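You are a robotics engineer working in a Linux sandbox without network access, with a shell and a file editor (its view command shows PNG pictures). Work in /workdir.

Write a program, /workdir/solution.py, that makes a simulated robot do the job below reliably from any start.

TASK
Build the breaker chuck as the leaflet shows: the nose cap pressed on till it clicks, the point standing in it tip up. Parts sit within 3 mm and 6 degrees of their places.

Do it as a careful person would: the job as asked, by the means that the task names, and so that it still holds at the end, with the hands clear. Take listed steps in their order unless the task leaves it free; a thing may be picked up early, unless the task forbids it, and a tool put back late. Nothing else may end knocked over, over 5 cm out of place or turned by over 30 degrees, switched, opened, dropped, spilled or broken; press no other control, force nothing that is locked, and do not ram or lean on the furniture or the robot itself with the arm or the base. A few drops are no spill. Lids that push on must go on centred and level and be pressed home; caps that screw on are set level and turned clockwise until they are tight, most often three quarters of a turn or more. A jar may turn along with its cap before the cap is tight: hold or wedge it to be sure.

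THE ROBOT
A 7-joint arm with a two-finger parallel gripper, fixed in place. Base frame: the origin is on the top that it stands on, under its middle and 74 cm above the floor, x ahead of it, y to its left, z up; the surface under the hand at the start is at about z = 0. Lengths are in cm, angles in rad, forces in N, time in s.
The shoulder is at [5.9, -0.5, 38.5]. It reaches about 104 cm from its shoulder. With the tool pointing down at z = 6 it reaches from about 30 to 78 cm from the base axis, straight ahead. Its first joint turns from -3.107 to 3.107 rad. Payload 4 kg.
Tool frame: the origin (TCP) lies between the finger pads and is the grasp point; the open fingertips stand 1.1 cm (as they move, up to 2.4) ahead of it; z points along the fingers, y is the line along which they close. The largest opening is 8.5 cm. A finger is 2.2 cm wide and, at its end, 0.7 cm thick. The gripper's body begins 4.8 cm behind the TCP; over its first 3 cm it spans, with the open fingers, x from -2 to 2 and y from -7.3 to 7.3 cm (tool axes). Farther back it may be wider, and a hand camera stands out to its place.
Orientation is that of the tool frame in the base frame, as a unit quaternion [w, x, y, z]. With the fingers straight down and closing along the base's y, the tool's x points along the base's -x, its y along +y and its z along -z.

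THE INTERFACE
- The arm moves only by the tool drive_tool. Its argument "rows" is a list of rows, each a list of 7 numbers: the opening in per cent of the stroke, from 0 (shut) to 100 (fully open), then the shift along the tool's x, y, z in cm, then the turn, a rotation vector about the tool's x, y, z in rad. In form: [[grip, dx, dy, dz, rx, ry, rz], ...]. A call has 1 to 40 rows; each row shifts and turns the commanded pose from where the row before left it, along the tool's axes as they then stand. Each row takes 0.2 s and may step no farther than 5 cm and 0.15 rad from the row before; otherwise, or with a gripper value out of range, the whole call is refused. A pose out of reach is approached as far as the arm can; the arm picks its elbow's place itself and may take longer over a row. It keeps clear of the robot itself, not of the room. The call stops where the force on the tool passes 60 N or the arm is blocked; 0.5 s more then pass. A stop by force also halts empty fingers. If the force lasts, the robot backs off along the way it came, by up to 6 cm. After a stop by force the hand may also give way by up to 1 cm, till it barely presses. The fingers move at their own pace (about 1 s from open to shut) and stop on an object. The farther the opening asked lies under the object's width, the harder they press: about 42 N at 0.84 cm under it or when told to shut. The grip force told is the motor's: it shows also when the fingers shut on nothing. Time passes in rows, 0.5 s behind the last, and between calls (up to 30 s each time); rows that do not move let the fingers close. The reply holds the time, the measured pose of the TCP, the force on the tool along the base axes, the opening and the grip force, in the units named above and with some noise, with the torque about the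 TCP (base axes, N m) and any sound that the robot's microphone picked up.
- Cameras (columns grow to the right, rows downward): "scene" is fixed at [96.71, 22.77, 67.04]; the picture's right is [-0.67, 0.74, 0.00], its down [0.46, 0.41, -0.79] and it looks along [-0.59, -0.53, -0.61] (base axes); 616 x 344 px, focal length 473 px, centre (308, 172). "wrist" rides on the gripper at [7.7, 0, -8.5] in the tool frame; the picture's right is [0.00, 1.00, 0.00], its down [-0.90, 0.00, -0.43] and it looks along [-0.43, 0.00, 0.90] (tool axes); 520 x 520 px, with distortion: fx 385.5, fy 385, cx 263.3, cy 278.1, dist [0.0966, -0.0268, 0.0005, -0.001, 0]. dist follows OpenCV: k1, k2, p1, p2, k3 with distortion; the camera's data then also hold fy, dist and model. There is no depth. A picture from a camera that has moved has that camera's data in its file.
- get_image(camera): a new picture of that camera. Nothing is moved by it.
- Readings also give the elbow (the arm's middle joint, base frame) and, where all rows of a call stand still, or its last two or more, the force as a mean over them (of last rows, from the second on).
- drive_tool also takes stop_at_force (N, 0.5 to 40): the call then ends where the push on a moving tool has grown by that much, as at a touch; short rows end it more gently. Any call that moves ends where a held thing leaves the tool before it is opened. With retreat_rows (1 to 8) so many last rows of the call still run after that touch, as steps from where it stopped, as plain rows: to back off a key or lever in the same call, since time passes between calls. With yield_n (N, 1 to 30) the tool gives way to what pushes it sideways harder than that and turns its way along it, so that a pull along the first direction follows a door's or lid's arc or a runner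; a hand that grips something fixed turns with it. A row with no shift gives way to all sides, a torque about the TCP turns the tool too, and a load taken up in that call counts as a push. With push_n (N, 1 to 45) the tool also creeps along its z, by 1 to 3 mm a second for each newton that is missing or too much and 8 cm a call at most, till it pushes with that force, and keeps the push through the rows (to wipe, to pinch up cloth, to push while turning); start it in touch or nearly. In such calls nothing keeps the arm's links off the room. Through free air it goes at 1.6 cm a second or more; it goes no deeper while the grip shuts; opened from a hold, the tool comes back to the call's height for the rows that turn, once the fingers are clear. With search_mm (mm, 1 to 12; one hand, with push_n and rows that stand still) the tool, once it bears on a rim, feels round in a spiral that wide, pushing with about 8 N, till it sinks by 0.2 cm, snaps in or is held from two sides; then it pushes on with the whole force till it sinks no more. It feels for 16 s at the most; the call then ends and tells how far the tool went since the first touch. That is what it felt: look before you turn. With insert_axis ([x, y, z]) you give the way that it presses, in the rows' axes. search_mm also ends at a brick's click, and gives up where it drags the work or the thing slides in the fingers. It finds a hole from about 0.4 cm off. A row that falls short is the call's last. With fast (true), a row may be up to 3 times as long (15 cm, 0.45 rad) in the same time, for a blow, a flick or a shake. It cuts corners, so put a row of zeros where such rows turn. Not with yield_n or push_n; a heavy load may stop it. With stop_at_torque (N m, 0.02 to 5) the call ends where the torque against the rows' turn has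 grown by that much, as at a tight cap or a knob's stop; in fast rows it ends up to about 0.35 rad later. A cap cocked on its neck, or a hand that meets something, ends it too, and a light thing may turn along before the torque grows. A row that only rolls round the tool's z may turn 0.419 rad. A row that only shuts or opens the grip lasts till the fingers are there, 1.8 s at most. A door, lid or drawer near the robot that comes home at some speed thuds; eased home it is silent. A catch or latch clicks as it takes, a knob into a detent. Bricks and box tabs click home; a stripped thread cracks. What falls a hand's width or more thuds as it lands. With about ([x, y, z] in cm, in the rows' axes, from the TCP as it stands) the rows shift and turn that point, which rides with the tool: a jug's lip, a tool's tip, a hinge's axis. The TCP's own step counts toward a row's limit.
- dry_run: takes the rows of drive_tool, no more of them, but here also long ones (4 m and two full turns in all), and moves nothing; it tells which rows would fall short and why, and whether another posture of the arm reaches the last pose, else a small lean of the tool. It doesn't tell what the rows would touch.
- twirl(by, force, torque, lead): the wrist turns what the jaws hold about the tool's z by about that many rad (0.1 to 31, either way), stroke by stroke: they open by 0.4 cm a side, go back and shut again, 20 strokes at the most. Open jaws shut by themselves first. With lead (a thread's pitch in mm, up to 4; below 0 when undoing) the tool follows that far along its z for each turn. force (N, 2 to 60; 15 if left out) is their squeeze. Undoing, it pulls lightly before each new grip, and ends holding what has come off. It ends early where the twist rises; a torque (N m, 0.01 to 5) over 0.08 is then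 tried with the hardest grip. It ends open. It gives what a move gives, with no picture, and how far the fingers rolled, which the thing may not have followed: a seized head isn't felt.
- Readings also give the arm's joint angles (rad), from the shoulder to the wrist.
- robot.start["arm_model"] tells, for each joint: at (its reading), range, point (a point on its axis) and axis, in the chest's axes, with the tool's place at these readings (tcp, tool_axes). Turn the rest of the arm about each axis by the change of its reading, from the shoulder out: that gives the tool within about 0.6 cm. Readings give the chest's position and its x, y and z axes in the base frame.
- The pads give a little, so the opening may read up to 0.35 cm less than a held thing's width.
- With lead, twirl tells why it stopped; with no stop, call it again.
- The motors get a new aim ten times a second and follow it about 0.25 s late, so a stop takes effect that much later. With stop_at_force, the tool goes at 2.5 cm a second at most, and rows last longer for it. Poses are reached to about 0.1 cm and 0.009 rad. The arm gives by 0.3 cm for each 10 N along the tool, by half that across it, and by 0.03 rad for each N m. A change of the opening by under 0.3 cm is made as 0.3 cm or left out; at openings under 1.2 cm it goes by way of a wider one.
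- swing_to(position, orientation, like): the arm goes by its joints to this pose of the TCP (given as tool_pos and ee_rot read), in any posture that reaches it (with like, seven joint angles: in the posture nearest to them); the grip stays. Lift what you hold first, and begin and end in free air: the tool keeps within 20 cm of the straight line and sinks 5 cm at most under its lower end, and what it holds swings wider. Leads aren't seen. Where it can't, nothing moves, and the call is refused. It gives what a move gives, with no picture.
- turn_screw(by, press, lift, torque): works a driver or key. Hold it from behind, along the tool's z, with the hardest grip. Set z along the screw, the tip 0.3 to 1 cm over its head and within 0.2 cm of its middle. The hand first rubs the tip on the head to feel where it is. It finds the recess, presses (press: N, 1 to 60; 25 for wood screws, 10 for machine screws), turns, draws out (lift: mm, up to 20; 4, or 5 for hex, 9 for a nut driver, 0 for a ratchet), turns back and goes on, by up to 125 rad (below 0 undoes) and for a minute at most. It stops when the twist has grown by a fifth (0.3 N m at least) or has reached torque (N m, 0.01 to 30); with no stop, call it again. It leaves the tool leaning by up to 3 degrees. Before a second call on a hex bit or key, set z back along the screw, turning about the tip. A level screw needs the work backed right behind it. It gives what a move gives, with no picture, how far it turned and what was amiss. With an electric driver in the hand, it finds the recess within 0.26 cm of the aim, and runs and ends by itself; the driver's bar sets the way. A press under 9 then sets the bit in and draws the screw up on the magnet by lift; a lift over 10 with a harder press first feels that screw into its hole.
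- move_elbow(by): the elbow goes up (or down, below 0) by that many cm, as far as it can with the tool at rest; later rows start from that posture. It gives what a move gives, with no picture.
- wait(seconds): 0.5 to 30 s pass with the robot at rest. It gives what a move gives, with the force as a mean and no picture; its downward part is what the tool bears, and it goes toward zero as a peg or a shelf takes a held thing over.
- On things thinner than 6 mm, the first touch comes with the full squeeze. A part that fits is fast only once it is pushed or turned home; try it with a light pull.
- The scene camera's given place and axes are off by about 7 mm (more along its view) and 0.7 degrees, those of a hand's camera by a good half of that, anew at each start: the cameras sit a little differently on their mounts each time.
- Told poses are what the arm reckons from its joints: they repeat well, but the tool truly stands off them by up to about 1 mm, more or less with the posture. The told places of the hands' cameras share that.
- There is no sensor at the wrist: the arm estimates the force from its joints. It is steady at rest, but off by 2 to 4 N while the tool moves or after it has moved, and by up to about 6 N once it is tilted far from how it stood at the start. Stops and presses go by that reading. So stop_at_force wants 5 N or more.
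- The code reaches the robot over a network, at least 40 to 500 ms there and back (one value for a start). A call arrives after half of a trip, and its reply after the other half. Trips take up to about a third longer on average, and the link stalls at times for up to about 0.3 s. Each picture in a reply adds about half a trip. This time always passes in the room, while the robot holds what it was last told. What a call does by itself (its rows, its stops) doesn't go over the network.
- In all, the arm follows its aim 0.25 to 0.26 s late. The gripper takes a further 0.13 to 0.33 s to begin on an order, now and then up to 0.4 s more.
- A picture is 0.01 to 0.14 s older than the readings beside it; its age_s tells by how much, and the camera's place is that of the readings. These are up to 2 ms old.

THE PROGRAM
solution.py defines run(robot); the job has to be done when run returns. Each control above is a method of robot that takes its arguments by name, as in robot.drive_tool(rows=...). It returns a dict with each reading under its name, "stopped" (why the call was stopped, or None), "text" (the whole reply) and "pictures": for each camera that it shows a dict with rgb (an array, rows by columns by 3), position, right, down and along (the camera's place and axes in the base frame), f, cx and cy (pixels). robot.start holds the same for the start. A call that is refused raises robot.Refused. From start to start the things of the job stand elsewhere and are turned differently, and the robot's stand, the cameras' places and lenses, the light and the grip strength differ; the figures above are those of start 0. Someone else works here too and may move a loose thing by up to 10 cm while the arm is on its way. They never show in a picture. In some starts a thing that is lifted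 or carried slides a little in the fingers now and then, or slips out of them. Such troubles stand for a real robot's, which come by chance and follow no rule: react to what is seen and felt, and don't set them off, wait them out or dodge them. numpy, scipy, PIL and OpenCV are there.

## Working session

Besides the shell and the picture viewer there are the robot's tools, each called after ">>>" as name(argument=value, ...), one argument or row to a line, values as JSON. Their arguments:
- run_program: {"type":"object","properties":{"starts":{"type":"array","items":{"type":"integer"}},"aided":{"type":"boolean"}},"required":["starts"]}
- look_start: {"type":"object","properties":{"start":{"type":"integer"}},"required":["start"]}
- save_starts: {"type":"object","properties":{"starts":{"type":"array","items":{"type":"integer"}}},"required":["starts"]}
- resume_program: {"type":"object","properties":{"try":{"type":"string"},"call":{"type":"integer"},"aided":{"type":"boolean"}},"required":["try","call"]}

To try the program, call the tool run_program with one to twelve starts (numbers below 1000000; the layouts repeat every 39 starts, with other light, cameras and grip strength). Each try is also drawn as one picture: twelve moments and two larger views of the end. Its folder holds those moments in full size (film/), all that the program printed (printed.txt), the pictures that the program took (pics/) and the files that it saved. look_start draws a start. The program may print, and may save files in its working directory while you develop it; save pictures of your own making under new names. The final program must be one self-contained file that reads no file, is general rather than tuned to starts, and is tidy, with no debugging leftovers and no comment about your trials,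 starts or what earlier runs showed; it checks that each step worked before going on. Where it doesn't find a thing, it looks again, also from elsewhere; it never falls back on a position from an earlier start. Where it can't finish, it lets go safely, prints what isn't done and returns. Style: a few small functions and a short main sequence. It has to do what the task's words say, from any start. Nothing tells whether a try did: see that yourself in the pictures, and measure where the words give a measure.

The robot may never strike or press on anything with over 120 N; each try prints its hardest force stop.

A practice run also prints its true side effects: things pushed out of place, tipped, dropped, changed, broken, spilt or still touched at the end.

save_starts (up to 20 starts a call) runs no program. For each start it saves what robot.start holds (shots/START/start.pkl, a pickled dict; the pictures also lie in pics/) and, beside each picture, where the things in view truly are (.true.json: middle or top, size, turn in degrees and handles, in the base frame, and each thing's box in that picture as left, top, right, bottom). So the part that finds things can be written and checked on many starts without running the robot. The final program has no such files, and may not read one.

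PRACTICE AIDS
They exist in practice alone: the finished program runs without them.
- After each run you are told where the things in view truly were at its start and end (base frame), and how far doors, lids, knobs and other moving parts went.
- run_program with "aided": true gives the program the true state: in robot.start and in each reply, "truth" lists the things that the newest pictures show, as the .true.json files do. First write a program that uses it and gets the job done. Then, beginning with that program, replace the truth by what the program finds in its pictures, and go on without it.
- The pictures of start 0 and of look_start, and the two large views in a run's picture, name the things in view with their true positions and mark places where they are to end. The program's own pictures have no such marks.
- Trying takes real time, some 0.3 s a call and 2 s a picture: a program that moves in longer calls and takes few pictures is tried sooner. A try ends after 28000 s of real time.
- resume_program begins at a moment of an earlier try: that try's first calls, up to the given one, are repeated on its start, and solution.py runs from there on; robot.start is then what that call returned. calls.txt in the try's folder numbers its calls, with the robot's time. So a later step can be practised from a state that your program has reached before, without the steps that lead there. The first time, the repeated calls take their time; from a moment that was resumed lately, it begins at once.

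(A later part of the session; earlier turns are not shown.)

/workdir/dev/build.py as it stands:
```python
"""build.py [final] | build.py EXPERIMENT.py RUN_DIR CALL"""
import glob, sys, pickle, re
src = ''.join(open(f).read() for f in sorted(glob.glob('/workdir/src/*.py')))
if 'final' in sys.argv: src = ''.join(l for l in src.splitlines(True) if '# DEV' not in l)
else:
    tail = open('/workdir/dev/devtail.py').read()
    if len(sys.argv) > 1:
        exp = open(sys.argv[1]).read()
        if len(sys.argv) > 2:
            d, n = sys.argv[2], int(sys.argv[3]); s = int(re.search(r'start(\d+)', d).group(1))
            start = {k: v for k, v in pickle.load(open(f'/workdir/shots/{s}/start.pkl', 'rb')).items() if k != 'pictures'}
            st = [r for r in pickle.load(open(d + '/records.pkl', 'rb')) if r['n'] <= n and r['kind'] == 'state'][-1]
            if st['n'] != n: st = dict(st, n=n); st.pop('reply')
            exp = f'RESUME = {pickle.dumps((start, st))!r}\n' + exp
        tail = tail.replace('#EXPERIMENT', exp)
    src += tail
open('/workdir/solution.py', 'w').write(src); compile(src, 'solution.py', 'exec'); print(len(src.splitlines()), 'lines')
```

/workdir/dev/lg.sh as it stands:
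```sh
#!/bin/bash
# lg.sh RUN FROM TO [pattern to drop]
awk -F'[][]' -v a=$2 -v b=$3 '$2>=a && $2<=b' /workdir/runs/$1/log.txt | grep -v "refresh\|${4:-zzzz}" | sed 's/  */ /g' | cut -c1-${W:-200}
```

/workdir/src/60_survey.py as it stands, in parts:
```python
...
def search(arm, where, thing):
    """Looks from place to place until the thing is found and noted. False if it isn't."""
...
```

>>> run_program(
  starts=[4,7,21,29],
  aided=true,
)

```text
start 4: the program ran to its end; ended at 2451 s after 979 calls; force stops 0; side effects: none; picture: runs/024_start4/film.png
truly, at the start (base frame, cm): locking roller middle [36.0, 7.3, 3.4], turned -36.0 degrees; locking roller middle [39.4, 4.8, 3.4], turned -36.0 degrees; locking ring middle [77.2, -26.2, 1.1], turned 35.0 degrees; coil spring middle [63.9, -4.3, 1.2], turned 151.0 degrees; buffer ring middle [39.7, -19.9, 0.6], turned 159.0 degrees; grip sleeve middle [54.5, 5.1, 2.0], turned 127.0 degrees; short breaker point middle [32.3, 10.0, 8.4], turned -36.0 degrees; rubber nose cap middle [33.4, -2.8, 0.9], turned 5.0 degrees; chuck leaflet middle [69.2, 16.1, 13.3], turned -42.0 degrees
truly, at the end (base frame, cm): locking ring middle [48.8, -6.9, 4.7], turned 154.0 degrees; buffer ring middle [63.1, 7.8, 1.6], turned -66.0 degrees; grip sleeve middle [48.8, -6.9, 7.7], turned 101.0 degrees; short breaker point middle [48.8, -7.0, 14.0], turned -45.0 degrees; rubber nose cap middle [48.9, -7.0, 10.7], turned -141.0 degrees; chuck leaflet middle [69.3, 16.2, 13.3], turned -42.0 degrees
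[32] DROPPED roller [47.4, -5.1, 5.0] tilt 0 in
[94]  - the first locking roller is nowhere to be seen
[149]  - the first locking roller is nowhere to be seen
[222]  - the first locking roller is nowhere to be seen
[288]  - the first locking roller is nowhere to be seen
[289] FAILED first locking roller
[303] DROPPED roller [47.4, -5.1, 5.0] tilt 0 in
[372] DROPPED g ring [68.0, -20.1, 1.1] tilt 0 i
[429] DROPPED spring [61.6, -5.4, 1.2] tilt 0 in
[479] DROPPED r ring [47.8, -8.4, 18.6] tilt 5 i
[512]  - the fingers met something at the buffer ring
[532]  - the fingers met something at the buffer ring
[550]  - the fingers met something at the buffer ring
[570]  - the fingers met something at the buffer ring
[571] FAILED buffer ring
[587] DROPPED sleeve [54.7, 3.2, 2.7] tilt 90 in
[641] DROPPED se cap [23.3, 0.3, 0.9] tilt 180 i
[686]  - the nose cap slipped in the fingers
[739] DROPPED point [45.1, -3.7, 9.0] tilt 0 in
[804]  - the point is nowhere to be seen
[877]  - the point is nowhere to be seen
calls 979 cpu 278

start 7: the program ran to its end; ended at 1280 s after 648 calls; force stops 0; side effects: none; picture: runs/024_start7/film.png
truly, at the start (base frame, cm): locking roller middle [56.8, 41.8, 3.4], turned -126.0 degrees; locking roller middle [54.3, 38.4, 3.4], turned -126.0 degrees; locking ring middle [47.0, 16.9, 1.1], turned -122.0 degrees; coil spring middle [36.5, 2.8, 1.2], turned -84.0 degrees; buffer ring middle [55.7, 27.2, 0.6], turned 129.0 degrees; grip sleeve middle [26.1, 29.5, 2.0], turned 90.0 degrees; short breaker point middle [59.5, 45.5, 8.4], turned -126.0 degrees; rubber nose cap middle [48.0, 46.8, 0.9], turned -69.0 degrees; chuck leaflet middle [64.2, 7.8, 13.3], turned -129.0 degrees
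truly, at the end (base frame, cm): locking roller middle [47.3, 33.8, 1.1], turned -75.0 degrees; locking ring middle [42.4, 28.9, 4.7], turned -93.0 degrees; grip sleeve middle [42.5, 28.9, 7.7], turned 55.0 degrees; short breaker point middle [42.5, 28.9, 14.0], turned -165.0 degrees; rubber nose cap middle [42.5, 28.9, 10.7], turned -93.0 degrees
[35] DROPPED roller [47.3, 33.8, 1.1] tilt 64 i
[75]  - the first locking roller is nowhere to be seen
[119]  - the first locking roller is nowhere to be seen
[165]  - the first locking roller is nowhere to be seen
[211]  - the first locking roller is nowhere to be seen
[212] FAILED first locking roller
[228] DROPPED roller [54.2, 41.0, 3.6] tilt 90 i
[288] DROPPED g ring [46.5, 20.7, 1.6] tilt 11 i
[341] DROPPED spring [37.7, 8.6, 1.2] tilt 0 in 
[394] DROPPED r ring [53.4, 27.2, 0.6] tilt 0 in
[444] DROPPED sleeve [30.3, 29.6, 2.0] tilt 0 in
[496] DROPPED se cap [46.9, 42.0, 0.9] tilt 0 in
[549] DROPPED point [53.6, 39.7, 11.0] tilt 0 i
calls 648 cpu 174

start 21: the program ran to its end; ended at 1187 s after 598 calls; force stops 0; side effects: none; picture: runs/024_start21/film.png
truly, at the start (base frame, cm): locking roller middle [35.3, 30.6, 3.4], turned 9.0 degrees; locking roller middle [39.5, 31.3, 3.4], turned 9.0 degrees; locking ring middle [35.0, 39.6, 1.1], turned 33.0 degrees; coil spring middle [74.8, 22.3, 1.2], turned 86.0 degrees; buffer ring middle [45.6, 33.7, 0.6], turned -49.0 degrees; grip sleeve middle [88.0, 34.4, 2.0], turned 139.0 degrees; short breaker point middle [30.8, 29.9, 8.4], turned 9.0 degrees; rubber nose cap middle [56.5, 16.7, 0.9], turned -127.0 degrees; chuck leaflet middle [44.3, 59.6, 13.3], turned 5.0 degrees
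truly, at the end (base frame, cm): locking roller middle [56.4, 29.9, 3.8], turned 45.0 degrees; locking roller middle [51.8, 29.9, 5.0], turned 36.0 degrees; locking ring middle [57.6, 0.0, 1.1], turned -52.0 degrees; coil spring middle [72.7, 27.1, 1.2], turned 80.0 degrees; buffer ring middle [45.6, 33.7, 0.6], turned -49.0 degrees; grip sleeve middle [88.0, 34.4, 2.0], turned 139.0 degrees; short breaker point middle [54.5, 29.6, 14.0], turned -107.0 degrees; rubber nose cap middle [54.5, 29.6, 10.7], turned 18.0 degrees
[32] DROPPED roller [51.8, 30.0, 5.0] tilt 0 in
[72]  - the first locking roller is nowhere to be seen
[121]  - the first locking roller is nowhere to be seen
[167]  - the first locking roller is nowhere to be seen
[215]  - the first locking roller is nowhere to be seen
[216] FAILED first locking roller
[232] DROPPED roller [51.8, 30.0, 5.0] tilt 0 in
[288] DROPPED g ring [40.5, 36.9, 1.1] tilt 0 in
[327]  - the locking ring doesn't go in
[365]  - the locking ring doesn't go in
[401]  - the locking ring doesn't go in
[439]  - the locking ring doesn't go in
[441] FAILED locking ring
[462] DROPPED se cap [75.6, 9.7, 0.9] tilt 180 i
[558] DROPPED point [44.7, 45.6, 0.9] tilt 90 i
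calls 598 cpu 128

start 29: the program ran to its end; ended at 1821 s after 752 calls; force stops 0; side effects: none; picture: runs/024_start29/film.png
truly, at the start (base frame, cm): locking roller middle [35.3, 30.6, 3.4], turned 9.0 degrees; locking roller middle [39.5, 31.3, 3.4], turned 9.0 degrees; locking ring middle [73.3, 23.2, 1.1], turned -99.0 degrees; coil spring middle [84.4, 46.0, 1.2], turned 87.0 degrees; buffer ring middle [72.2, 33.4, 0.6], turned 169.0 degrees; grip sleeve middle [43.2, 40.3, 2.0], turned 42.0 degrees; short breaker point middle [30.8, 29.9, 8.4], turned 9.0 degrees; rubber nose cap middle [25.5, 21.6, 0.9], turned -108.0 degrees
truly, at the end (base frame, cm): locking ring middle [54.5, 29.7, 4.7], turned -49.0 degrees; grip sleeve middle [54.5, 29.7, 7.7], turned -7.0 degrees; short breaker point middle [47.2, 29.7, 8.1], turned 43.0 degrees; rubber nose cap middle [54.5, 29.6, 10.7], turned 171.0 degrees; chuck leaflet middle [55.8, 60.1, 13.3], turned 0.0 degrees
[32] DROPPED roller [35.3, 30.6, 3.4] tilt 0 in
[109] DROPPED roller [45.1, 31.3, 0.6] tilt 90 i
[193] DROPPED g ring [68.1, 22.0, 1.1] tilt 0 in
[242] DROPPED spring [66.3, 32.7, 1.8] tilt 90 i
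[298] DROPPED r ring [59.3, 48.7, 2.0] tilt 90 i
[314]  - the fingers met something at the buffer ring
[417] DROPPED sleeve [44.5, 47.2, 2.0] tilt 0 in
[467] DROPPED se cap [32.3, 23.3, 0.9] tilt 0 in
[525] DROPPED point [47.2, 29.7, 8.1] tilt 56 i
[578]  - the point is nowhere to be seen
[638]  - the point is nowhere to be seen
[698]  - the point is nowhere to be seen
[752]  - the point is nowhere to be seen
[752] FAILED point
calls 752 cpu 219
```

```bash
cd /workdir; for d in runs/01[4-9]_* runs/02[0-2]_*; do [ -f $d/log.txt ] && grep -H "SETBACK" $d/log.txt | grep -i "slip\|should be" | sed 's/runs.//; s/.log.txt//' | cut -c1-170; done; ls runs | cut -d_ -f1 | uniq -c | tr '\n' ' '
```

```text
014_start1:[52] SETBACK the second locking roller slipped in the fingers TRUE [31.1, 26.3, 0.6] tilt 90 in tool [ 2.82  0.95 12.62]
014_start20:[27] SETBACK the first locking roller slipped in the fingers TRUE [44.5, 26.2, 3.4] tilt 0 in tool [0.12 0.14 4.61]
014_start4:[75] SETBACK the locking ring slipped in the fingers TRUE [77.8, -24.0, 1.1] tilt 0 in tool [-1.7  -2.25  9.86]
014_start6:[77] SETBACK the locking ring slipped in the fingers TRUE [42.4, -31.6, 1.1] tilt 0 in tool [-1.93  0.94  9.91]
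015_start1:[52] SETBACK the second locking roller slipped in the fingers TRUE [34.0, 27.3, 0.6] tilt 90 in tool [ 3.36 -1.08 13.01]
015_start35:[189] SETBACK the nose cap slipped in the fingers TRUE [16.7, 16.8, 0.9] tilt 0 in tool [-7.2  -0.14  6.51]
015_start9:[53] SETBACK the second locking roller slipped in the fingers TRUE [33.3, 23.5, 0.6] tilt 90 in tool [ 2.01  1.02 13.59]
015_start9:[206] SETBACK the grip sleeve slipped in the fingers TRUE [82.4, 28.8, 2.9] tilt 85 in tool [-26.58  24.66  15.78]
022_start39:[88] SETBACK the locking ring slipped in the fingers 
022_start39:[132] SETBACK the coil spring slipped in the fingers 
022_start77:[152] SETBACK the grip sleeve slipped in the fingers 
022_start77:[166] SETBACK the grip sleeve slipped in the fingers 
022_start77:[192] SETBACK the grip sleeve slipped in the fingers 
      1 002       1 004       1 005       1 006       1 007       1 008       1 009       6 010       1 011      10 012       5 013       8 014      12 015       1 016       1 017       1 018       1 019      12 020       4 021      12 022       6 023       4 024 
```

```bash
cd /workdir; dev/lg.sh 024_start4 479 535 "travel\|look"; echo; dev/lg.sh 024_start29 298 345 "travel\|look"
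```

```text
[479] DROPPED r ring [47.8, -8.4, 18.6] tilt 5 i
[482] spot buffer ring 0.46 [47.76 11.46 2. ] 90.0
[484] spot buffer ring 0.55 [45.55 8.39 2. ] 90.0
[485] spot buffer ring 0.42 [28.85 7.96 2. ] 90.0
[487] spot buffer ring 0.56 [23.18 14.22 2. ] 90.0
[489] spot buffer ring 0.47 [34.73 -0.01 2. ] 90.0
[491] spot buffer ring 0.58 [59.24 8.34 2. ] 90.0
[497] inspect buffer ring 0.2 [55.58 7.65 2. ] 90.0 TRUE [61.1, 3.0, 12.7] tilt 4 in t
[498] HEARD thud
[500] spot buffer ring 0.58 [62.98 7.63 2. ] 90.0
[506] inspect buffer ring 0.69 [63.49 8.11 1.48] 30.0 TRUE [63.4, 8.0, 1.8] tilt 129 in 
[506] plan buffer ring [63.6 8.36 1. ] lean 30.0 cost 3.98 tilt 0.0 yaw -114.83
[509] close buffer ring 0.69 [63.42 8.45 1. ] 30.0 [0.59 0.62]
[509] plan buffer ring [63.42 8.45 1. ] lean 30.0 cost 3.75 tilt 0.0 yaw -111.96
[512] STOP stopped in row 3: the force on the tool changed by as much as was asked; the commanded pose now lies on the ro
[512] - the fingers met something at the buffer ring
[517] spot buffer ring 0.82 [63.39 8.14 0. ] 0.0
[523] inspect buffer ring 0.66 [63.38 8.08 1.48] 30.0 TRUE [63.3, 8.0, 1.7] tilt 133 in 
[523] plan buffer ring [63.62 8.22 1. ] lean 30.0 cost 4.45 tilt 0.0 yaw 28.68
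[529] close buffer ring 0.59 [63.81 8.32 1. ] 30.0 [0.56 0.43]
[529] plan buffer ring [63.81 8.32 1. ] lean 30.0 cost 4.16 tilt 0.0 yaw 37.18
[532] STOP stopped in row 4: the force on the tool changed by as much as was asked; the commanded pose now lies on the ro
[532] - the fingers met something at the buffer ring

[298] DROPPED r ring [59.3, 48.7, 2.0] tilt 90 i
[302] spot buffer ring 0.77 [58.85 48.46 2. ] 90.0
[309] inspect buffer ring 0.76 [59.19 48.74 2. ] 90.0 TRUE [59.3, 48.7, 2.0] tilt 90 in 
[309] plan buffer ring [58.65 48.65 2. ] lean 90.0 cost 29.01 tilt 60.0 yaw -170.98
[312] close buffer ring 0.74 [58.86 48.73 2. ] 90.0 [0.48 0.74]
[312] plan buffer ring [58.86 48.73 2. ] lean 90.0 cost 28.77 tilt 60.0 yaw -171.06
[314] STOP stopped in row 12: the force on the tool changed by as much as was asked; the commanded pose now lies on the r
[314] - the fingers met something at the buffer ring
[319] spot buffer ring 0.77 [58.65 48.7 2. ] 90.0
[325] inspect buffer ring 0.78 [59.24 48.78 2. ] 90.0 TRUE [59.3, 48.7, 2.0] tilt 90 in 
[325] plan buffer ring [58.7 48.69 2. ] lean 90.0 cost 29.17 tilt 60.0 yaw -171.04
[328] close buffer ring 0.74 [58.91 48.81 2. ] 90.0 [0.44 0.74]
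[328] plan buffer ring [58.91 48.81 2. ] lean 90.0 cost 30.61 tilt 90.0 yaw 99.07
[331] close buffer ring 0.8 [58.66 48.89 2. ] 90.0 [0.2 0.8]
[331] plan buffer ring [58.66 48.89 2. ] lean 90.0 cost 30.21 tilt 90.0 yaw 101.83
[335] between [-0.2 0.09 0.16] 0.62 TRUE [59.3, 48.7, 2.0] tilt 90 in tool [-0.22 0.04 2.77]
[336] gripped 1.12 32.4 off [-0.07 0.01 -0.02]
[339] in hand [-0.01 0.06 -0. ] 0.01 [0.46] w 1.12 33.2 TRUE [59.3, 48.8, 10.0] tilt 90 in tool [-0.17 0.04 2.81] 
[339] set down [57.42 10.81 2. ] 90.0 19.24
[343] plan buffer ring [57.42 10.81 2. ] lean 90.0 cost 23.38 tilt 36.0 yaw 0.0
```

```bash
cd /workdir; python dev/build.py
```

```text
1481 lines
```

>>> run_program(
  starts=[82,40,44,45,46,47,48,49,50,51,52,53],
)

```text
start 82: the program ran to its end; ended at 398 s after 220 calls; force stops 0; side effects: none; picture: runs/025_start82/film.png
truly, at the start (base frame, cm): locking roller middle [36.0, 7.3, 3.4], turned -36.0 degrees; locking roller middle [39.4, 4.8, 3.4], turned -36.0 degrees; locking ring middle [77.2, -26.2, 1.1], turned 35.0 degrees; coil spring middle [63.9, -4.3, 1.2], turned 151.0 degrees; buffer ring middle [39.7, -19.9, 0.6], turned 159.0 degrees; grip sleeve middle [54.5, 5.1, 2.0], turned 127.0 degrees; short breaker point middle [32.3, 10.0, 8.4], turned -36.0 degrees; rubber nose cap middle [33.4, -2.9, 0.9], turned 5.0 degrees; chuck leaflet middle [69.2, 16.1, 13.3], turned -42.0 degrees
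truly, at the end (base frame, cm): locking ring middle [48.9, -6.9, 4.7], turned 149.0 degrees; grip sleeve middle [48.9, -7.0, 7.7], turned 106.0 degrees; short breaker point middle [48.9, -7.1, 14.0], turned -111.0 degrees; rubber nose cap middle [48.9, -7.0, 10.7], turned -1.0 degrees; chuck leaflet middle [69.2, 16.1, 13.3], turned -42.0 degrees
The chuck is built.
calls 220 cpu 36

start 40: the program ran to its end; ended at 505 s after 241 calls; force stops 0; side effects: none; picture: runs/025_start40/film.png
truly, at the start (base frame, cm): locking roller middle [25.3, 30.6, 3.4], turned 9.0 degrees; locking roller middle [29.5, 31.3, 3.4], turned 9.0 degrees; locking ring middle [36.6, 13.0, 1.1], turned -38.0 degrees; coil spring middle [69.7, 33.9, 1.2], turned -152.0 degrees; buffer ring middle [69.7, 26.7, 0.6], turned 113.0 degrees; grip sleeve middle [58.0, 32.4, 2.0], turned -114.0 degrees; short breaker point middle [20.8, 29.9, 8.4], turned 9.0 degrees; rubber nose cap middle [27.0, 37.7, 0.9], turned 9.0 degrees; chuck leaflet middle [34.6, 57.3, 13.3], turned 14.0 degrees
truly, at the end (base frame, cm): locking ring middle [44.5, 29.7, 4.7], turned -59.0 degrees; grip sleeve middle [44.6, 29.7, 7.7], turned -105.0 degrees; short breaker point middle [44.5, 29.6, 14.0], turned -64.0 degrees; rubber nose cap middle [44.5, 29.6, 10.7], turned 16.0 degrees
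[147] SETBACK the grip sleeve isn't between the fingers 
The chuck is built.
calls 241 cpu 49

start 44: the program ran to its end; ended at 415 s after 228 calls; force stops 0; side effects: none; picture: runs/025_start44/film.png
truly, at the start (base frame, cm): locking roller middle [40.3, 30.6, 3.4], turned 9.0 degrees; locking roller middle [44.5, 31.3, 3.4], turned 9.0 degrees; locking ring middle [52.7, 39.9, 1.1], turned -30.0 degrees; coil spring middle [52.4, 19.8, 1.2], turned 119.0 degrees; buffer ring middle [63.7, 40.5, 0.6], turned 156.0 degrees; grip sleeve middle [70.2, 13.6, 2.0], turned -154.0 degrees; short breaker point middle [35.8, 29.9, 8.4], turned 9.0 degrees; rubber nose cap middle [43.1, 38.0, 0.9], turned 21.0 degrees
truly, at the end (base frame, cm): locking ring middle [59.5, 29.6, 4.7], turned -47.0 degrees; grip sleeve middle [59.5, 29.6, 7.7], turned -130.0 degrees; short breaker point middle [59.5, 29.6, 14.0], turned 39.0 degrees; rubber nose cap middle [59.5, 29.6, 10.8], turned 45.0 degrees
The chuck is built.
calls 228 cpu 37

start 45: the program ran to its end; ended at 493 s after 230 calls; force stops 0; side effects: none; picture: runs/025_start45/film.png
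truly, at the start (base frame, cm): locking roller middle [69.7, -20.6, 3.4], turned -171.0 degrees; locking roller middle [65.5, -21.3, 3.4], turned -171.0 degrees; locking ring middle [43.3, -32.0, 1.1], turned -4.0 degrees; coil spring middle [45.8, -9.6, 1.2], turned 141.0 degrees; buffer ring middle [22.5, -41.0, 0.6], turned -57.0 degrees; grip sleeve middle [25.0, -24.7, 2.0], turned -76.0 degrees; short breaker point middle [74.2, -19.9, 8.4], turned -171.0 degrees; rubber nose cap middle [86.5, -11.9, 0.9], turned 5.0 degrees
truly, at the end (base frame, cm): locking ring middle [50.5, -19.7, 4.7], turned 20.0 degrees; grip sleeve middle [50.4, -19.7, 7.7], turned 9.0 degrees; short breaker point middle [50.4, -19.6, 14.0], turned -170.0 degrees; rubber nose cap middle [50.5, -19.6, 10.7], turned -101.0 degrees
The chuck is built.
calls 230 cpu 38

start 46: the program ran to its end; ended at 479 s after 220 calls; force stops 0; side effects: none; picture: runs/025_start46/film.png
truly, at the start (base frame, cm): locking roller middle [56.8, 41.8, 3.4], turned -126.0 degrees; locking roller middle [54.3, 38.4, 3.4], turned -126.0 degrees; locking ring middle [47.0, 16.9, 1.1], turned -122.0 degrees; coil spring middle [36.5, 2.8, 1.2], turned -84.0 degrees; buffer ring middle [55.7, 27.2, 0.6], turned 129.0 degrees; grip sleeve middle [26.1, 29.5, 2.0], turned 90.0 degrees; short breaker point middle [59.5, 45.5, 8.4], turned -126.0 degrees; rubber nose cap middle [48.0, 46.8, 0.9], turned -69.0 degrees; chuck leaflet middle [64.2, 7.8, 13.3], turned -129.0 degrees
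truly, at the end (base frame, cm): locking ring middle [42.5, 28.9, 4.7], turned -97.0 degrees; grip sleeve middle [42.5, 28.8, 7.7], turned 99.0 degrees; short breaker point middle [42.5, 28.9, 14.0], turned -126.0 degrees; rubber nose cap middle [42.5, 28.9, 10.7], turned -75.0 degrees
The chuck is built.
calls 220 cpu 37

start 47: the program ran to its end; ended at 533 s after 249 calls; force stops 0; side effects: none; picture: runs/025_start47/film.png
truly, at the start (base frame, cm): locking roller middle [36.0, 14.4, 3.4], turned -36.0 degrees; locking roller middle [39.4, 11.9, 3.4], turned -36.0 degrees; locking ring middle [63.3, -7.5, 1.1], turned 93.0 degrees; coil spring middle [54.0, -15.2, 1.2], turned -111.0 degrees; buffer ring middle [70.7, -13.3, 0.6], turned -28.0 degrees; grip sleeve middle [45.0, -11.3, 2.0], turned -16.0 degrees; short breaker point middle [32.3, 17.1, 8.4], turned -36.0 degrees; rubber nose cap middle [38.6, 0.8, 0.9], turned 123.0 degrees; chuck leaflet middle [58.4, 27.3, 13.3], turned -49.0 degrees
truly, at the end (base frame, cm): locking ring middle [48.9, 0.0, 4.7], turned 178.0 degrees; grip sleeve middle [48.8, 0.2, 7.7], turned -7.0 degrees; short breaker point middle [48.9, 0.0, 14.0], turned -96.0 degrees; rubber nose cap middle [48.9, 0.1, 10.7], turned 129.0 degrees
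[105] SETBACK the coil spring isn't between the fingers 
The chuck is built.
calls 249 cpu 47

start 48: the program ran to its end; ended at 391 s after 218 calls; force stops 0; side effects: none; picture: runs/025_start48/film.png
truly, at the start (base frame, cm): locking roller middle [25.3, 25.6, 3.4], turned 9.0 degrees; locking roller middle [29.5, 26.3, 3.4], turned 9.0 degrees; locking ring middle [32.7, 38.0, 1.1], turned -167.0 degrees; coil spring middle [72.8, 24.8, 1.2], turned -80.0 degrees; buffer ring middle [44.3, 37.7, 0.6], turned 109.0 degrees; grip sleeve middle [81.1, 35.0, 2.0], turned -12.0 degrees; short breaker point middle [20.8, 24.9, 8.4], turned 9.0 degrees; rubber nose cap middle [59.4, 30.0, 0.9], turned 62.0 degrees; chuck leaflet middle [39.4, 55.3, 13.3], turned 6.0 degrees
truly, at the end (base frame, cm): locking ring middle [44.5, 24.7, 4.7], turned 171.0 degrees; grip sleeve middle [44.5, 24.6, 7.7], turned 102.0 degrees; short breaker point middle [44.5, 24.6, 14.0], turned -80.0 degrees; rubber nose cap middle [44.5, 24.6, 10.7], turned 68.0 degrees; chuck leaflet middle [39.4, 55.3, 13.3], turned 6.0 degrees
The chuck is built.
calls 218 cpu 36

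start 49: the program ran to its end; ended at 480 s after 219 calls; force stops 0; side effects: none; picture: runs/025_start49/film.png
truly, at the start (base frame, cm): locking roller middle [30.3, 25.6, 3.4], turned 9.0 degrees; locking roller middle [34.5, 26.3, 3.4], turned 9.0 degrees; locking ring middle [77.8, 23.8, 1.1], turned 118.0 degrees; coil spring middle [64.8, 35.6, 1.2], turned 176.0 degrees; buffer ring middle [42.3, 37.3, 0.6], turned 4.0 degrees; grip sleeve middle [50.9, 11.8, 2.0], turned -172.0 degrees; short breaker point middle [25.8, 24.9, 8.4], turned 9.0 degrees; rubber nose cap middle [30.7, 5.9, 0.9], turned 106.0 degrees; chuck leaflet middle [41.6, 55.6, 13.3], turned 7.0 degrees
truly, at the end (base frame, cm): locking ring middle [49.5, 24.7, 4.7], turned 157.0 degrees; grip sleeve middle [49.5, 24.7, 7.7], turned -179.0 degrees; short breaker point middle [49.5, 24.6, 14.0], turned -81.0 degrees; rubber nose cap middle [49.5, 24.6, 10.7], turned 176.0 degrees
The chuck is built.
calls 219 cpu 37

start 50: the program ran to its end; ended at 585 s after 300 calls; force stops 0; side effects: none; picture: runs/025_start50/film.png
truly, at the start (base frame, cm): locking roller middle [36.0, 14.4, 3.4], turned -36.0 degrees; locking roller middle [39.4, 11.9, 3.4], turned -36.0 degrees; locking ring middle [81.2, -9.6, 1.1], turned 156.0 degrees; coil spring middle [42.6, 4.8, 1.2], turned 65.0 degrees; buffer ring middle [56.8, -15.2, 0.6], turned 41.0 degrees; grip sleeve middle [64.6, -3.8, 2.0], turned 70.0 degrees; short breaker point middle [32.3, 17.1, 8.4], turned -36.0 degrees; rubber nose cap middle [34.4, 0.0, 0.9], turned -146.0 degrees
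truly, at the end (base frame, cm): locking ring middle [48.9, 0.1, 4.7], turned -89.0 degrees; grip sleeve middle [48.9, 0.0, 7.7], turned -94.0 degrees; short breaker point middle [48.9, 0.0, 14.0], turned -111.0 degrees; rubber nose cap middle [48.9, 0.1, 10.7], turned -150.0 degrees
[100] SETBACK the coil spring isn't where it was thought to be 
[179] SETBACK the grip sleeve isn't where it should be in the hand 
[199] SETBACK the grip sleeve slipped in the fingers 
The chuck is built.
calls 300 cpu 70

start 51: the program ran to its end; ended at 438 s after 218 calls; force stops 0; side effects: none; picture: runs/025_start51/film.png
truly, at the start (base frame, cm): locking roller middle [30.3, 25.6, 3.4], turned 9.0 degrees; locking ring middle [61.4, 18.4, 1.1], turned -89.0 degrees; coil spring middle [40.3, 17.3, 1.2], turned 178.0 degrees; buffer ring middle [44.6, 36.2, 0.6], turned -87.0 degrees; grip sleeve middle [73.7, 13.3, 2.0], turned -152.0 degrees; short breaker point middle [25.8, 24.9, 8.4], turned 9.0 degrees; rubber nose cap middle [61.2, 30.5, 0.9], turned -171.0 degrees; chuck leaflet middle [42.4, 54.3, 13.3], turned 7.0 degrees; circuit board middle [-15.4, 28.5, 0.7], turned 12.0 degrees
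truly, at the end (base frame, cm): locking ring middle [49.5, 24.7, 4.7], turned -36.0 degrees; grip sleeve middle [49.5, 24.6, 7.7], turned -114.0 degrees; short breaker point middle [49.5, 24.6, 14.0], turned -81.0 degrees; rubber nose cap middle [49.5, 24.6, 10.7], turned -178.0 degrees
The chuck is built.
calls 218 cpu 37

start 52: the program ran to its end; ended at 520 s after 245 calls; force stops 0; side effects: none; picture: runs/025_start52/film.png
truly, at the start (base frame, cm): locking roller middle [20.6, 69.7, 3.4], turned -81.0 degrees; locking roller middle [21.3, 65.5, 3.4], turned -81.0 degrees; locking ring middle [5.8, 37.5, 1.1], turned -8.0 degrees; coil spring middle [27.3, 43.5, 1.2], turned -146.0 degrees; buffer ring middle [42.4, 22.4, 0.6], turned 129.0 degrees; grip sleeve middle [25.3, 33.6, 2.0], turned -33.0 degrees; short breaker point middle [19.9, 74.2, 8.4], turned -81.0 degrees; rubber nose cap middle [28.6, 60.0, 0.9], turned -56.0 degrees
truly, at the end (base frame, cm): locking ring middle [19.6, 50.5, 4.7], turned 1.0 degrees; grip sleeve middle [19.6, 50.5, 7.7], turned -88.0 degrees; short breaker point middle [19.6, 50.5, 14.0], turned -81.0 degrees; rubber nose cap middle [19.6, 50.5, 10.7], turned -51.0 degrees; chuck leaflet middle [49.5, 62.0, 13.3], turned -80.0 degrees
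[157] SETBACK the fingers met something at the grip sleeve 
The chuck is built.
calls 245 cpu 49

start 53: the program ran to its end; ended at 547 s after 286 calls; force stops 0; side effects: none; picture: runs/025_start53/film.png
truly, at the start (base frame, cm): locking ring middle [56.8, 28.0, 1.1], turned 62.0 degrees; coil spring middle [65.0, 43.3, 1.2], turned 148.0 degrees; buffer ring middle [53.3, 38.6, 0.6], turned 163.0 degrees; grip sleeve middle [76.0, 45.4, 2.0], turned -102.0 degrees; short breaker point middle [20.8, 29.9, 8.4], turned 9.0 degrees; rubber nose cap middle [25.5, 38.6, 0.9], turned 6.0 degrees
truly, at the end (base frame, cm): locking ring middle [44.6, 29.6, 4.7], turned 14.0 degrees; grip sleeve middle [44.6, 29.5, 7.7], turned 162.0 degrees; short breaker point middle [44.5, 29.6, 14.0], turned -66.0 degrees; rubber nose cap middle [44.5, 29.6, 10.7], turned -1.0 degrees
[98] SETBACK the locking ring doesn't go in 
The chuck is built.
calls 286 cpu 45
```

```bash
cd /workdir; dev/lg.sh 025_start53 20 135 "travel\|look"; echo; dev/lg.sh 025_start50 165 225 "travel\|look"
```

```text
[22] rack [25.21 30.58 -0. ] 0.78 part 0.41
[22] plan first locking roller [29.52 31.24 2. ] lean 0.0 cost 3.05 tilt 15.0 yaw 23.73
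[26] gripped 1.19 19.4 off [ 0.04 -0.03 0.04]
[29] in hand [0.09 0.01 0.09] -0.01 [0.5 0.57] w 1.19 19.1 
[32] in hand [-0.01 -0. 0.01] 0.06 [0.64 0.66] w 1.19 19.6 
[35] in hand [-0.01 0.01 0.01] 0.03 [0.54 0.54] w 1.19 19.7 
[35] line up [0.04 0.01 0.07] spindle [0.03 0.03 0.07] aim off [-0.04 0.03 0. ] [-0.08 0.29 0.04]
[37] push [-0.03 -0.03 -0.01] [-1.6 1.4 3.5] 1.19 True
[43] 
[43] check first locking roller 0.82 [0.23]
[43] plan second locking roller [25.42 30.61 2. ] lean 0.0 cost 14.01 tilt 20.0 yaw 8.73
[46] rack [25.19 30.58 0. ] 0.81 part 0.25
[46] plan second locking roller [25.39 30.61 2. ] lean 0.0 cost 13.59 tilt 20.0 yaw 8.88
[50] gripped 1.19 20.1 off [ 0.07 0.01 -0.05]
[53] in hand [0.08 0. 0.08] -0.07 [0.64 0.63] w 1.19 19.7 
[56] in hand [-0.01 0. 0. ] 0.04 [0.7 0.7] w 1.19 19.7 
[59] in hand [-0.01 0.01 0. ] 0.03 [0.55 0.55] w 1.19 20.1 
[59] line up [-0.05 -0.01 0.13] spindle [-0.04 0.01 0.13] aim off [0.02 0. 0.01] [-0.12 0.15 -0.07]
[61] push [ 0.08 0.02 -0.01] [-1.8 -2. 3.4] 1.19 True
[67] 
[67] check second locking roller 0.73 [0.33]
[67] plan locking ring [57.22 28.43 0. ] lean 0.0 cost 1.29 tilt 12.0 yaw 30.0
[70] close locking ring 0.81 [56.88 28.03 0. ] 0.0 [0.81 0.34 0.29 0.46]
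[70] plan locking ring [56.88 28.03 0. ] lean 0.0 cost 0.94 tilt 12.0 yaw 30.0
[74] between [-0. 0.03 -0.08] 0.72 
[75] gripped 5.98 21.1 off [-0.04 0.05 -0.03]
[78] in hand [ 0.02 0.02 -0.04] 0.24 [0.68 0.67 0.68] w 5.98 20.5 
[81] in hand [ 0.01 0. -0.01] 0.16 [0.61 0.61 0.64] w 5.98 20.9 
[83] in hand [ 0. -0. -0.] 0.02 [0.66 0.66 0.66] w 5.98 21.0 
[83] line up [0.13 0.04 0.01] spindle [0.13 0.02 0.03] aim off [ 0.01 -0.02 0.03] [-0.09 -0.15 0.11]
[85] STOP stopped in row 16: the force on the tool changed by as much as was asked; the commanded pose now lies on the r
[85] push [-0.07 -0.02 5.34] [-0.8 -0.2 -1.1] 5.98 False
[86] STOP stopped in row 4: the force on the tool changed by as much as was asked; the commanded pose now lies on the ro
[86] push [-0.09 -0.04 5.25] [-0.6 -0.6 -0.2] 5.98 False
[88] in hand [-0.14 0. 0.06] -10.15 [0.35 0.43 0.75] w 5.98 20.4 SLID
[88] line up [ 0.42 -0.06 -0.11] spindle [ 0.16 -0.06 0.04] aim off [ 0.02 -0.02 0.05] [-0.06 -0.11 0.12]
[90] STOP stopped in row 16: the force on the tool changed by as much as was asked; the commanded pose now lies on the r
[90] push [-0.04 0.02 5.31] [-0.8 -0.4 1.2] 5.98 False
[91] STOP stopped in row 4: the force on the tool changed by as much as was asked; the commanded pose now lies on the ro
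[91] push [0.06 0.01 5.3 ] [-0.8 -0.4 -0.6] 5.98 False
[93] in hand [-0.02 -0.01 0.34] -0.25 [0.58 0.77 0.78] w 5.98 21.3 SLID
[93] line up [ 0.03 0.09 -0.34] spindle [0.17 0.04 0.02] aim off [ 0.15 -0.05 0.02] [-0.23 -0.24 0.13]
[95] in hand [-0. -0. 0.] -0.26 [0.76 0.76 0.75] w 5.98 20.5 
[95] line up [-0.14 0. -0.03] spindle [0.17 0.04 0.02] aim off [0.14 0.01 0.03] [-0.27 0.02 0.1 ]
[97] STOP stopped in row 14: the force on the tool changed by as much as was asked; the commanded pose now lies on the r
[97] push [ 0.06 -0.07 5.64] [-1.2 -2.1 -0.2] 5.98 False
[98] STOP stopped in row 4: the force on the tool changed by as much as was asked; the commanded pose now lies on the ro
[98] push [ 0.04 -0.09 5.56] [-1.5 -2.6 -0.5] 5.98 False
[98] SETBACK the locking ring doesn't go in 
[99] in hand [-0. 0. -0.02] -0.22 [0.67 0.67 0.72] w 5.98 20.8 
[100] set down [62.1 18.23 0. ] 0.0 0.7
[103] STOP stopped in row 40: the force on the tool changed by as much as was asked; the commanded pose now lies on the r
[105] plan locking ring [62.1 18.23 0. ] lean 0.0 cost 1.21 tilt 12.0 yaw -30.0
[108] close locking ring 0.76 [61.88 18.35 -0. ] 0.0 [0.71 0.34 0.35 0.4 ]
[108] plan locking ring [61.88 18.35 -0. ] lean 0.0 cost 1.11 tilt 12.0 yaw -15.0
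[112] between [0.01 0.06 0.21] 0.65 
[113] gripped 5.98 20.3 off [-0.04 -0.04 -0.01]
[116] in hand [-0.03 0.01 -0.01] 0.02 [0.58 0.63 0.64] w 5.98 20.9 
[119] in hand [ 0. 0.01 -0.01] 0.02 [0.58 0.58 0.63] w 5.98 20.4 
[121] in hand [ 0. 0. -0.] -0.06 [0.58 0.58 0.61] w 5.98 20.1 
[121] line up [0.12 0.03 0.04] spindle [0.14 0.02 0.03] aim off [ 0.02 -0.01 0. ] [ 0. -0.14 -0.1 ]
[123] STOP stopped in row 16: the force on the tool changed by as much as was asked; the commanded pose now lies on the r
[123] push [-0.04 -0.05 5.36] [-0.5 0.8 -0.9] 5.98 False
[124] STOP stopped in row 4: the force on the tool changed by as much as was asked; the commanded pose now lies on the ro
[124] push [-0.03 -0.09 5.28] [-1.1 -0.2 0.5] 5.98 False
[126] in hand [-0.35 -0.01 0.32] -12.32 [0.23 0.4 0.74] w 5.98 20.2 SLID
[126] line up [ 0.29 -0.03 -0.34] spindle [0.14 0.02 0.03] aim off [ 0.05 0.03 -0.01] [ 0.03 -0.17 -0.08]
[128] in hand [-0. -0. -0.01] 0.01 [0.77 0.77 0.77] w 5.98 20.8 
[128] line up [ 0.05 0.04 -0.03] spindle [0.17 0.03 0.01] aim off [-0.03 -0.02 0.02] [-0.12 0.01 -0.09]
[130] STOP stopped in row 14: the force on the tool changed by as much as was asked; the commanded pose now lies on the r
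[130] push [-0.03 -0.04 5.69] [-1.7 -0.4 -0.3] 5.98 False
[131] push [ 0.02 -0.06 0.25] [-5.4 -3.6 3.4] 5.9 True

[168] 
[168] check buffer ring 0.84 [0.66]
[168] plan grip sleeve [64.7 -3.88 0. ] lean 0.0 cost 0.67 tilt 12.0 yaw -0.0
[171] close grip sleeve 0.64 [64.53 -3.79 0. ] 0.0 [0.64 0.33 0.3 0.38]
[171] plan grip sleeve [64.53 -3.79 0. ] lean 0.0 cost 0.3 tilt 12.0 yaw -0.0
[175] between [ 0.01 -0.04 -0.13] 0.65 
[176] gripped 5.32 29.8 off [-0.02 -0. 0. ]
[179] in hand [ 0.02 -0.02 0.7 ] -0.08 [0.02 0.11 0.12] w 4.95 1.3 SLID
[179] SETBACK the grip sleeve isn't where it should be in the hand 
[180] in hand [ 0.01 -0.03 0.72] -0.07 [0.02 0.1 0.14] w 4.95 1.3 SLID
[181] STOP stopped in row 1: the held thing left the tool; the commanded pose is now the measured one
[181] set down [ 63.72 -12.27 0. ] 0.0 0.12
[185] plan grip sleeve [ 63.72 -12.27 0. ] lean 0.0 cost 0.31 tilt 12.0 yaw -15.0
[188] close grip sleeve 0.69 [64.31 -3.81 0. ] 0.0 [0.68 0.35 0.35 0.39]
[188] plan grip sleeve [64.31 -3.81 0. ] lean 0.0 cost 0.35 tilt 12.0 yaw -0.0
[190] close grip sleeve 0.64 [64.38 -3.8 0. ] 0.0 [0.65 0.32 0.31 0.39]
[190] plan grip sleeve [64.38 -3.8 0. ] lean 0.0 cost 0.3 tilt 12.0 yaw -0.0
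[194] between [-0.02 -0.05 -0.1 ] 0.64 
[195] gripped 5.37 30.1 off [-0.04 0.04 -0.01]
[198] in hand [ 0. -0.03 -0.01] -0.21 [0.65 0.65 0.64] w 5.37 30.9 
[199] HEARD thud
[199] STOP the held thing left the tool; the commanded pose is now the measured one
[199] SETBACK the grip sleeve slipped in the fingers 
[200] in hand [-0.09 -0.01 -0. ] -0.0 [0.1 0.16 0.12] w 4.31 0.0 
[204] spot grip sleeve 0.58 [57.01 -7.31 2.68] 90.0
[206] spot grip sleeve 0.57 [60.34 -4.97 2.67] 90.0
[207] spot grip sleeve 0.62 [61.68 -6.99 2.68] 90.0
[213] inspect grip sleeve 0.65 [58.69 -6.06 2.68] 90.0 
[213] plan grip sleeve [60.31 -4.88 2.67] lean 90.0 cost 2.7 tilt 90.0 yaw -144.05
[218] close grip sleeve 0.6 [60.37 -4.87 2.67] 90.0 [0.3 0.56 0.6 0.25]
[218] plan grip sleeve [60.37 -4.87 2.67] lean 90.0 cost 2.13 tilt 90.0 yaw -144.48
[222] between [-0.05 -0.03 -0.22] 0.6 
[223] gripped 5.32 28.8 off [0.02 0.04 0.02]
```

View /workdir/runs/025_start53/film.png

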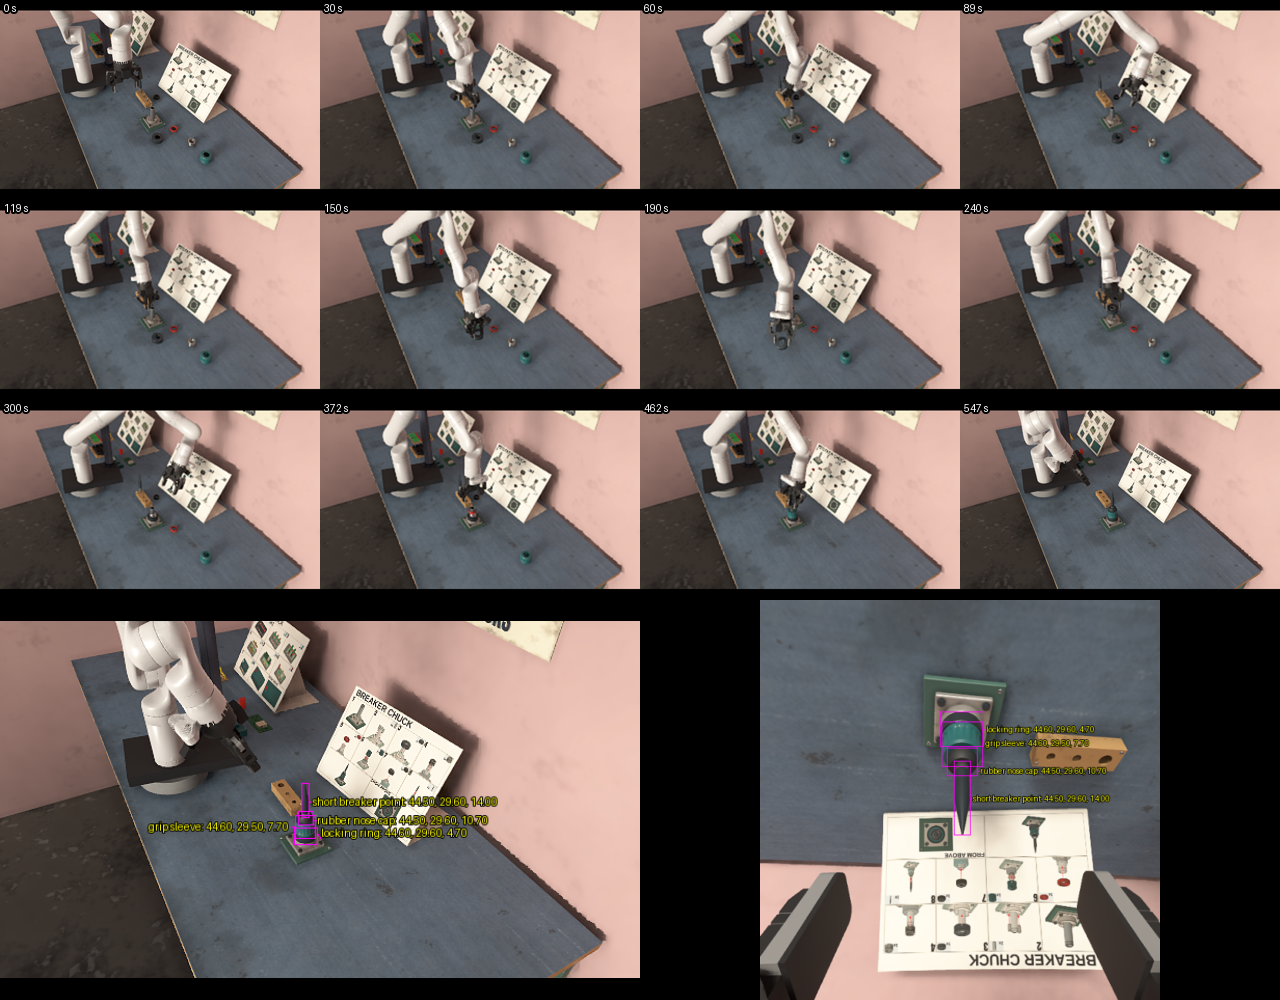

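```bash
cd /workdir; dev/lg.sh 025_start53 0 20 "travel\|look"; dev/lg.sh 025_start53 131 300 "travel\|look\|plan\|close\|in hand\|gripped"; for d in runs/025_*; do echo $d $(grep "push" $d/log.txt | grep -c False) $(grep "line up" $d/log.txt | sed 's/.*spindle \[ *\([-0-9.]*\) *\([-0-9.]*\) .*/\1,\2/'); done
```

```text
[0] spot spindle 0.54 [46.24 26.69 -0. ] 0.0
[0] spot rack 0.83 [27. 27.57 -0. ] 0.0
[0] spot leaflet 0.78 [34.04 55.38 -0. ] 0.0
[0] spot buffer ring 0.81 [54.9 35.53 0. ] 0.0
[0] spot grip sleeve 0.78 [77.33 42.3 -0. ] 0.0
[0] spot coil spring 0.77 [66.37 40.27 0. ] 0.0
[0] spot locking ring 0.77 [58.26 25.11 -0. ] 0.0
[0] spot nose cap 0.71 [27.4 35.44 0. ] 0.0
[7] rack ends [0.49 0.11] 0.81 [ 0.1 -0. 0. ]
[9] calib [44.84 29.9 1.34] 9.32 0.74
[12] calib [44.86 29.13 0.85] 9.13 0.7
[15] calib [44.94 30.06 0.61] 9.0 0.65
[18] calib [44.11 29.99 0.85] 8.98 0.71
[18] mount [-0.05 0.04 0.92] [-0.11 0.13 0.43] spindle [44.55 29.61] 8.82 rms px 0.55
[18] pockets [2.64 2.17]
[18] plan first locking roller [29.54 31.57 2. ] lean 0.0 cost 3.35 tilt 15.0 yaw 24.15
[131] push [ 0.02 -0.06 0.25] [-5.4 -3.6 3.4] 5.9 True
[138] 
[138] check locking ring 0.66 [0.4]
[145] between [ 0.01 0.02 -0.14] 0.76 
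[153] line up [0.11 0.11 0.02] spindle [0.11 0.14 0.02] aim off [-0. 0.03 -0.01] [ 0.09 0.09 -0.12]
[155] STOP stopped in row 7: the force on the tool changed by as much as was asked; the commanded pose now lies on the ro
[155] push [0.03 0.09 5.21] [-1.8 0.4 0.1] 3.56 False
[156] push [-0.01 -0.21 0.09] [-2.3 -3.3 2.7] 3.56 True
[162] 
[162] check coil spring 0.82 [0.51]
[169] between [-0.03 0.04 -0.18] 0.75 
[178] line up [0.03 0.03 0.07] spindle [0.03 0.03 0.02] aim off [ 0.02 -0.01 -0.06] [ 0.22 -0. 0.02]
[180] STOP stopped in row 6: the force on the tool changed by as much as was asked; the commanded pose now lies on the ro
[180] push [ 0.03 -0.03 0.37] [-0.5 0.4 0.6] 1.15 False
[181] push [ 0.05 -0.02 0.29] [-2. -0.8 7.7] 1.15 True
[187] 
[187] check buffer ring 0.05 [0.6]
[191] STOP stopped in row 24: the force on the tool changed by as much as was asked; the commanded pose now lies on the r
[191] press buffer ring 10.45 [-0.5 0.5 1.4] 3.17 
[196] press buffer ring 8.11 [-3.3 -1.3 8.9] 3.13 
[200] 
[200] check buffer ring 0.84 [0.56]
[207] between [ 0.01 -0.01 -0.21] 0.63 
[217] line up [ 0. -0. -0.] spindle [ 0.02 -0.04 0.01] aim off [ 0. -0.04 0.01] [ 0.16 0.03 -0.01]
[219] push [-0.01 -0.01 0.01] [ 0.8 0.8 -0.3] 5.36 True
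[227] 
[227] check grip sleeve 0.72 [0.4]
[236] between [ 0. -0. -0.18] 0.59 
[245] line up [-0.01 -0.02 0.07] spindle [ 0.01 -0.03 0.03] aim off [ 0.01 0.01 -0.05] [ 0.09 0.07 -0.02]
[247] push [ 0.01 0.07 -0.11] [ 0.2 -0.6 2.2] 3.82 True
[255] 
[255] check nose cap 0.74 [0.64]
[259] HEARD snap
[259] press nose cap 9.82 [-4.5 -2.3 18.4] 2.12 snap 
[264] rack [25.09 30.58 0. ] 0.95 part 0.78
[275] line up [-0.02 0. 0.05] spindle [-0.05 0.08 0.03] aim off [ 0.01 0.03 -0.01] [ 0.06 0.29 -0.05]
[277] push [0.05 0.05 0.2 ] [0.2 0.2 3.5] 1.8 True
[285] 
[285] check point 0.83 [0.71]
runs/025_start40 1 -0.02,0. -0.05,0.07 0.04,0.11 -0.03,0.09 0.02,-0.01 -0.06,0.02 0.01,-0.03 0.02,0.06
runs/025_start44 4 0.01,0.01 -0.09,-0.02 0.05,0.15 0.05,0.15 0.02,-0. 0.,0. 0.04,0.04 0.06,-0.01 0.11,-0.07
runs/025_start45 4 -0.03,-0.03 0.,-0.02 -0.01,-0.06 -0.01,-0.06 -0.05,-0.02 -0.02,-0.05 -0.03,-0.06 0.,-0.03
runs/025_start46 2 -0.03,-0.06 -0.02,0.02 0.05,0.09 -0.05,-0.04 -0.05,-0.08 -0.04,0.06 -0.05,-0.08 -0.03,-0.02
runs/025_start47 4 0.02,0.04 0.,-0.06 0.07,0.06 0.05,0.04 -0.,0.04 -0.06,0. 0.06,-0.02 -0.05,0.01 -0.,0.03
runs/025_start48 1 -0.1,0.01 0.12,0.06 0.1,0.1 0.07,0.03 -0.02,0.01 0.08,0.13 -0.08,0.01 0.03,-0.03
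runs/025_start49 2 -0.,-0.02 0.05,0.01 -0.01,-0.07 -0.,-0.07 -0.01,-0.1 0.05,-0.01 -0.03,-0.08 -0.01,0.01
runs/025_start50 2 0.09,-0.03 -0.01,0.05 0.02,0. -0.09,0.03 -0.09,-0.03 -0.01,0.01 -0.08,-0.02 -0.01,-0.01
runs/025_start51 3 0.08,0.03 -0.03,-0.01 0.,0.15 0.03,-0. 0.06,0.05 0.04,0.13 0.02,0.1 0.,0.13
runs/025_start52 0 0.01,-0.03 -0.01,-0.04 -0.06,0.05 -0.03,0.01 0.03,-0.07 -0.02,-0.04 0.01,-0.06 -0.04,-0.01
runs/025_start53 11 0.03,0.03 -0.04,0.01 0.13,0.02 0.16,-0.06 0.17,0.04 0.17,0.04 0.14,0.02 0.14,0.02 0.17,0.03 0.11,0.14 0.03,0.03 0.02,-0.04 0.01,-0.03 -0.05,0.08
runs/025_start82 1 -0.16,0.11 0.18,-0.08 0.07,0.07 0.09,0.03 -0.02,0.01 0.06,0.03 -0.06,0.06 0.09,0.04
```

```bash
cd /workdir; cat > dev/k1.py <<'EOF'
import re,glob,sys,numpy as np,collections
np.set_printoptions(precision=2,suppress=True,linewidth=200)
vec=lambda s:np.array(s.split(),float)
A=collections.defaultdict(list)
for d in sorted(glob.glob('runs/02[0-9]_*')):
    part=None; cur=None
    for l in open(d+'/log.txt'):
        m=re.search(r'\] plan (.*?) \[',l)
        if m: part=m.group(1).split()[-1] if 'locking ring' not in m.group(1) and 'buffer' not in m.group(1) else m.group(1)
        m=re.search(r'line up \[(.*?)\] spindle \[(.*?)\] aim off \[(.*?)\]',l)
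        if m: cur=dict(c=vec(m.group(2)),o=vec(m.group(3)),stops=0)
        m=re.search(r'push \[(.*?)\] \[(.*?)\] \S+ (\w+)',l)
        if m and cur:
            p,f=vec(m.group(1)),vec(m.group(2))
            if m.group(3)=='False' and p[2]>1: cur['stops']+=1; cur.setdefault('first',p)
            if m.group(3)=='True' or p[2]<.3 or cur['stops']==2:
                A[part].append((d,cur['c'],p-cur['o'],f,cur['stops'],p[2])); cur=None
for k,a in A.items():
    a_=[x for x in a if x[5]<1]
    c=np.array([x[1][:2] for x in a_]); p=np.array([x[2][:2] for x in a_]); f=np.array([x[3][:2] for x in a_])
    print(k,len(a),'stops',[sum(x[4]==i for x in a) for i in range(3)],'rms c',c.std(0),'defl/c %.2f'%((c*p).sum()/(c*c).sum()),'force/c %.1f'%((c*(f-f.mean(0))).sum()/(c*c).sum()), '|c| when stopped %.3f, not %.3f'%(np.mean([np.hypot(*x[1][:2]) for x in a if x[4]]or[0]),np.mean([np.hypot(*x[1][:2]) for x in a if not x[4]])))
EOF
python dev/k1.py
```

```text
roller 84 stops [83, 1, 0] rms c [0.06 0.04] defl/c -0.37 force/c -2.2 |c| when stopped 0.197, not 0.054
locking ring 68 stops [41, 6, 21] rms c [0.05 0.06] defl/c -0.34 force/c -5.1 |c| when stopped 0.097, not 0.075
spring 46 stops [45, 1, 0] rms c [0.04 0.04] defl/c -0.14 force/c -2.6 |c| when stopped 0.178, not 0.052
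buffer ring 47 stops [47, 0, 0] rms c [0.04 0.04] defl/c -0.27 force/c -5.0 |c| when stopped 0.000, not 0.055
sleeve 42 stops [35, 6, 1] rms c [0.05 0.06] defl/c -0.45 force/c -2.4 |c| when stopped 0.084, not 0.064
cap 44 stops [44, 0, 0] rms c [0.05 0.05] defl/c -0.34 force/c -1.5 |c| when stopped 0.000, not 0.072
point 38 stops [35, 3, 0] rms c [0.04 0.04] defl/c -0.28 force/c -4.6 |c| when stopped 0.017, not 0.054
```

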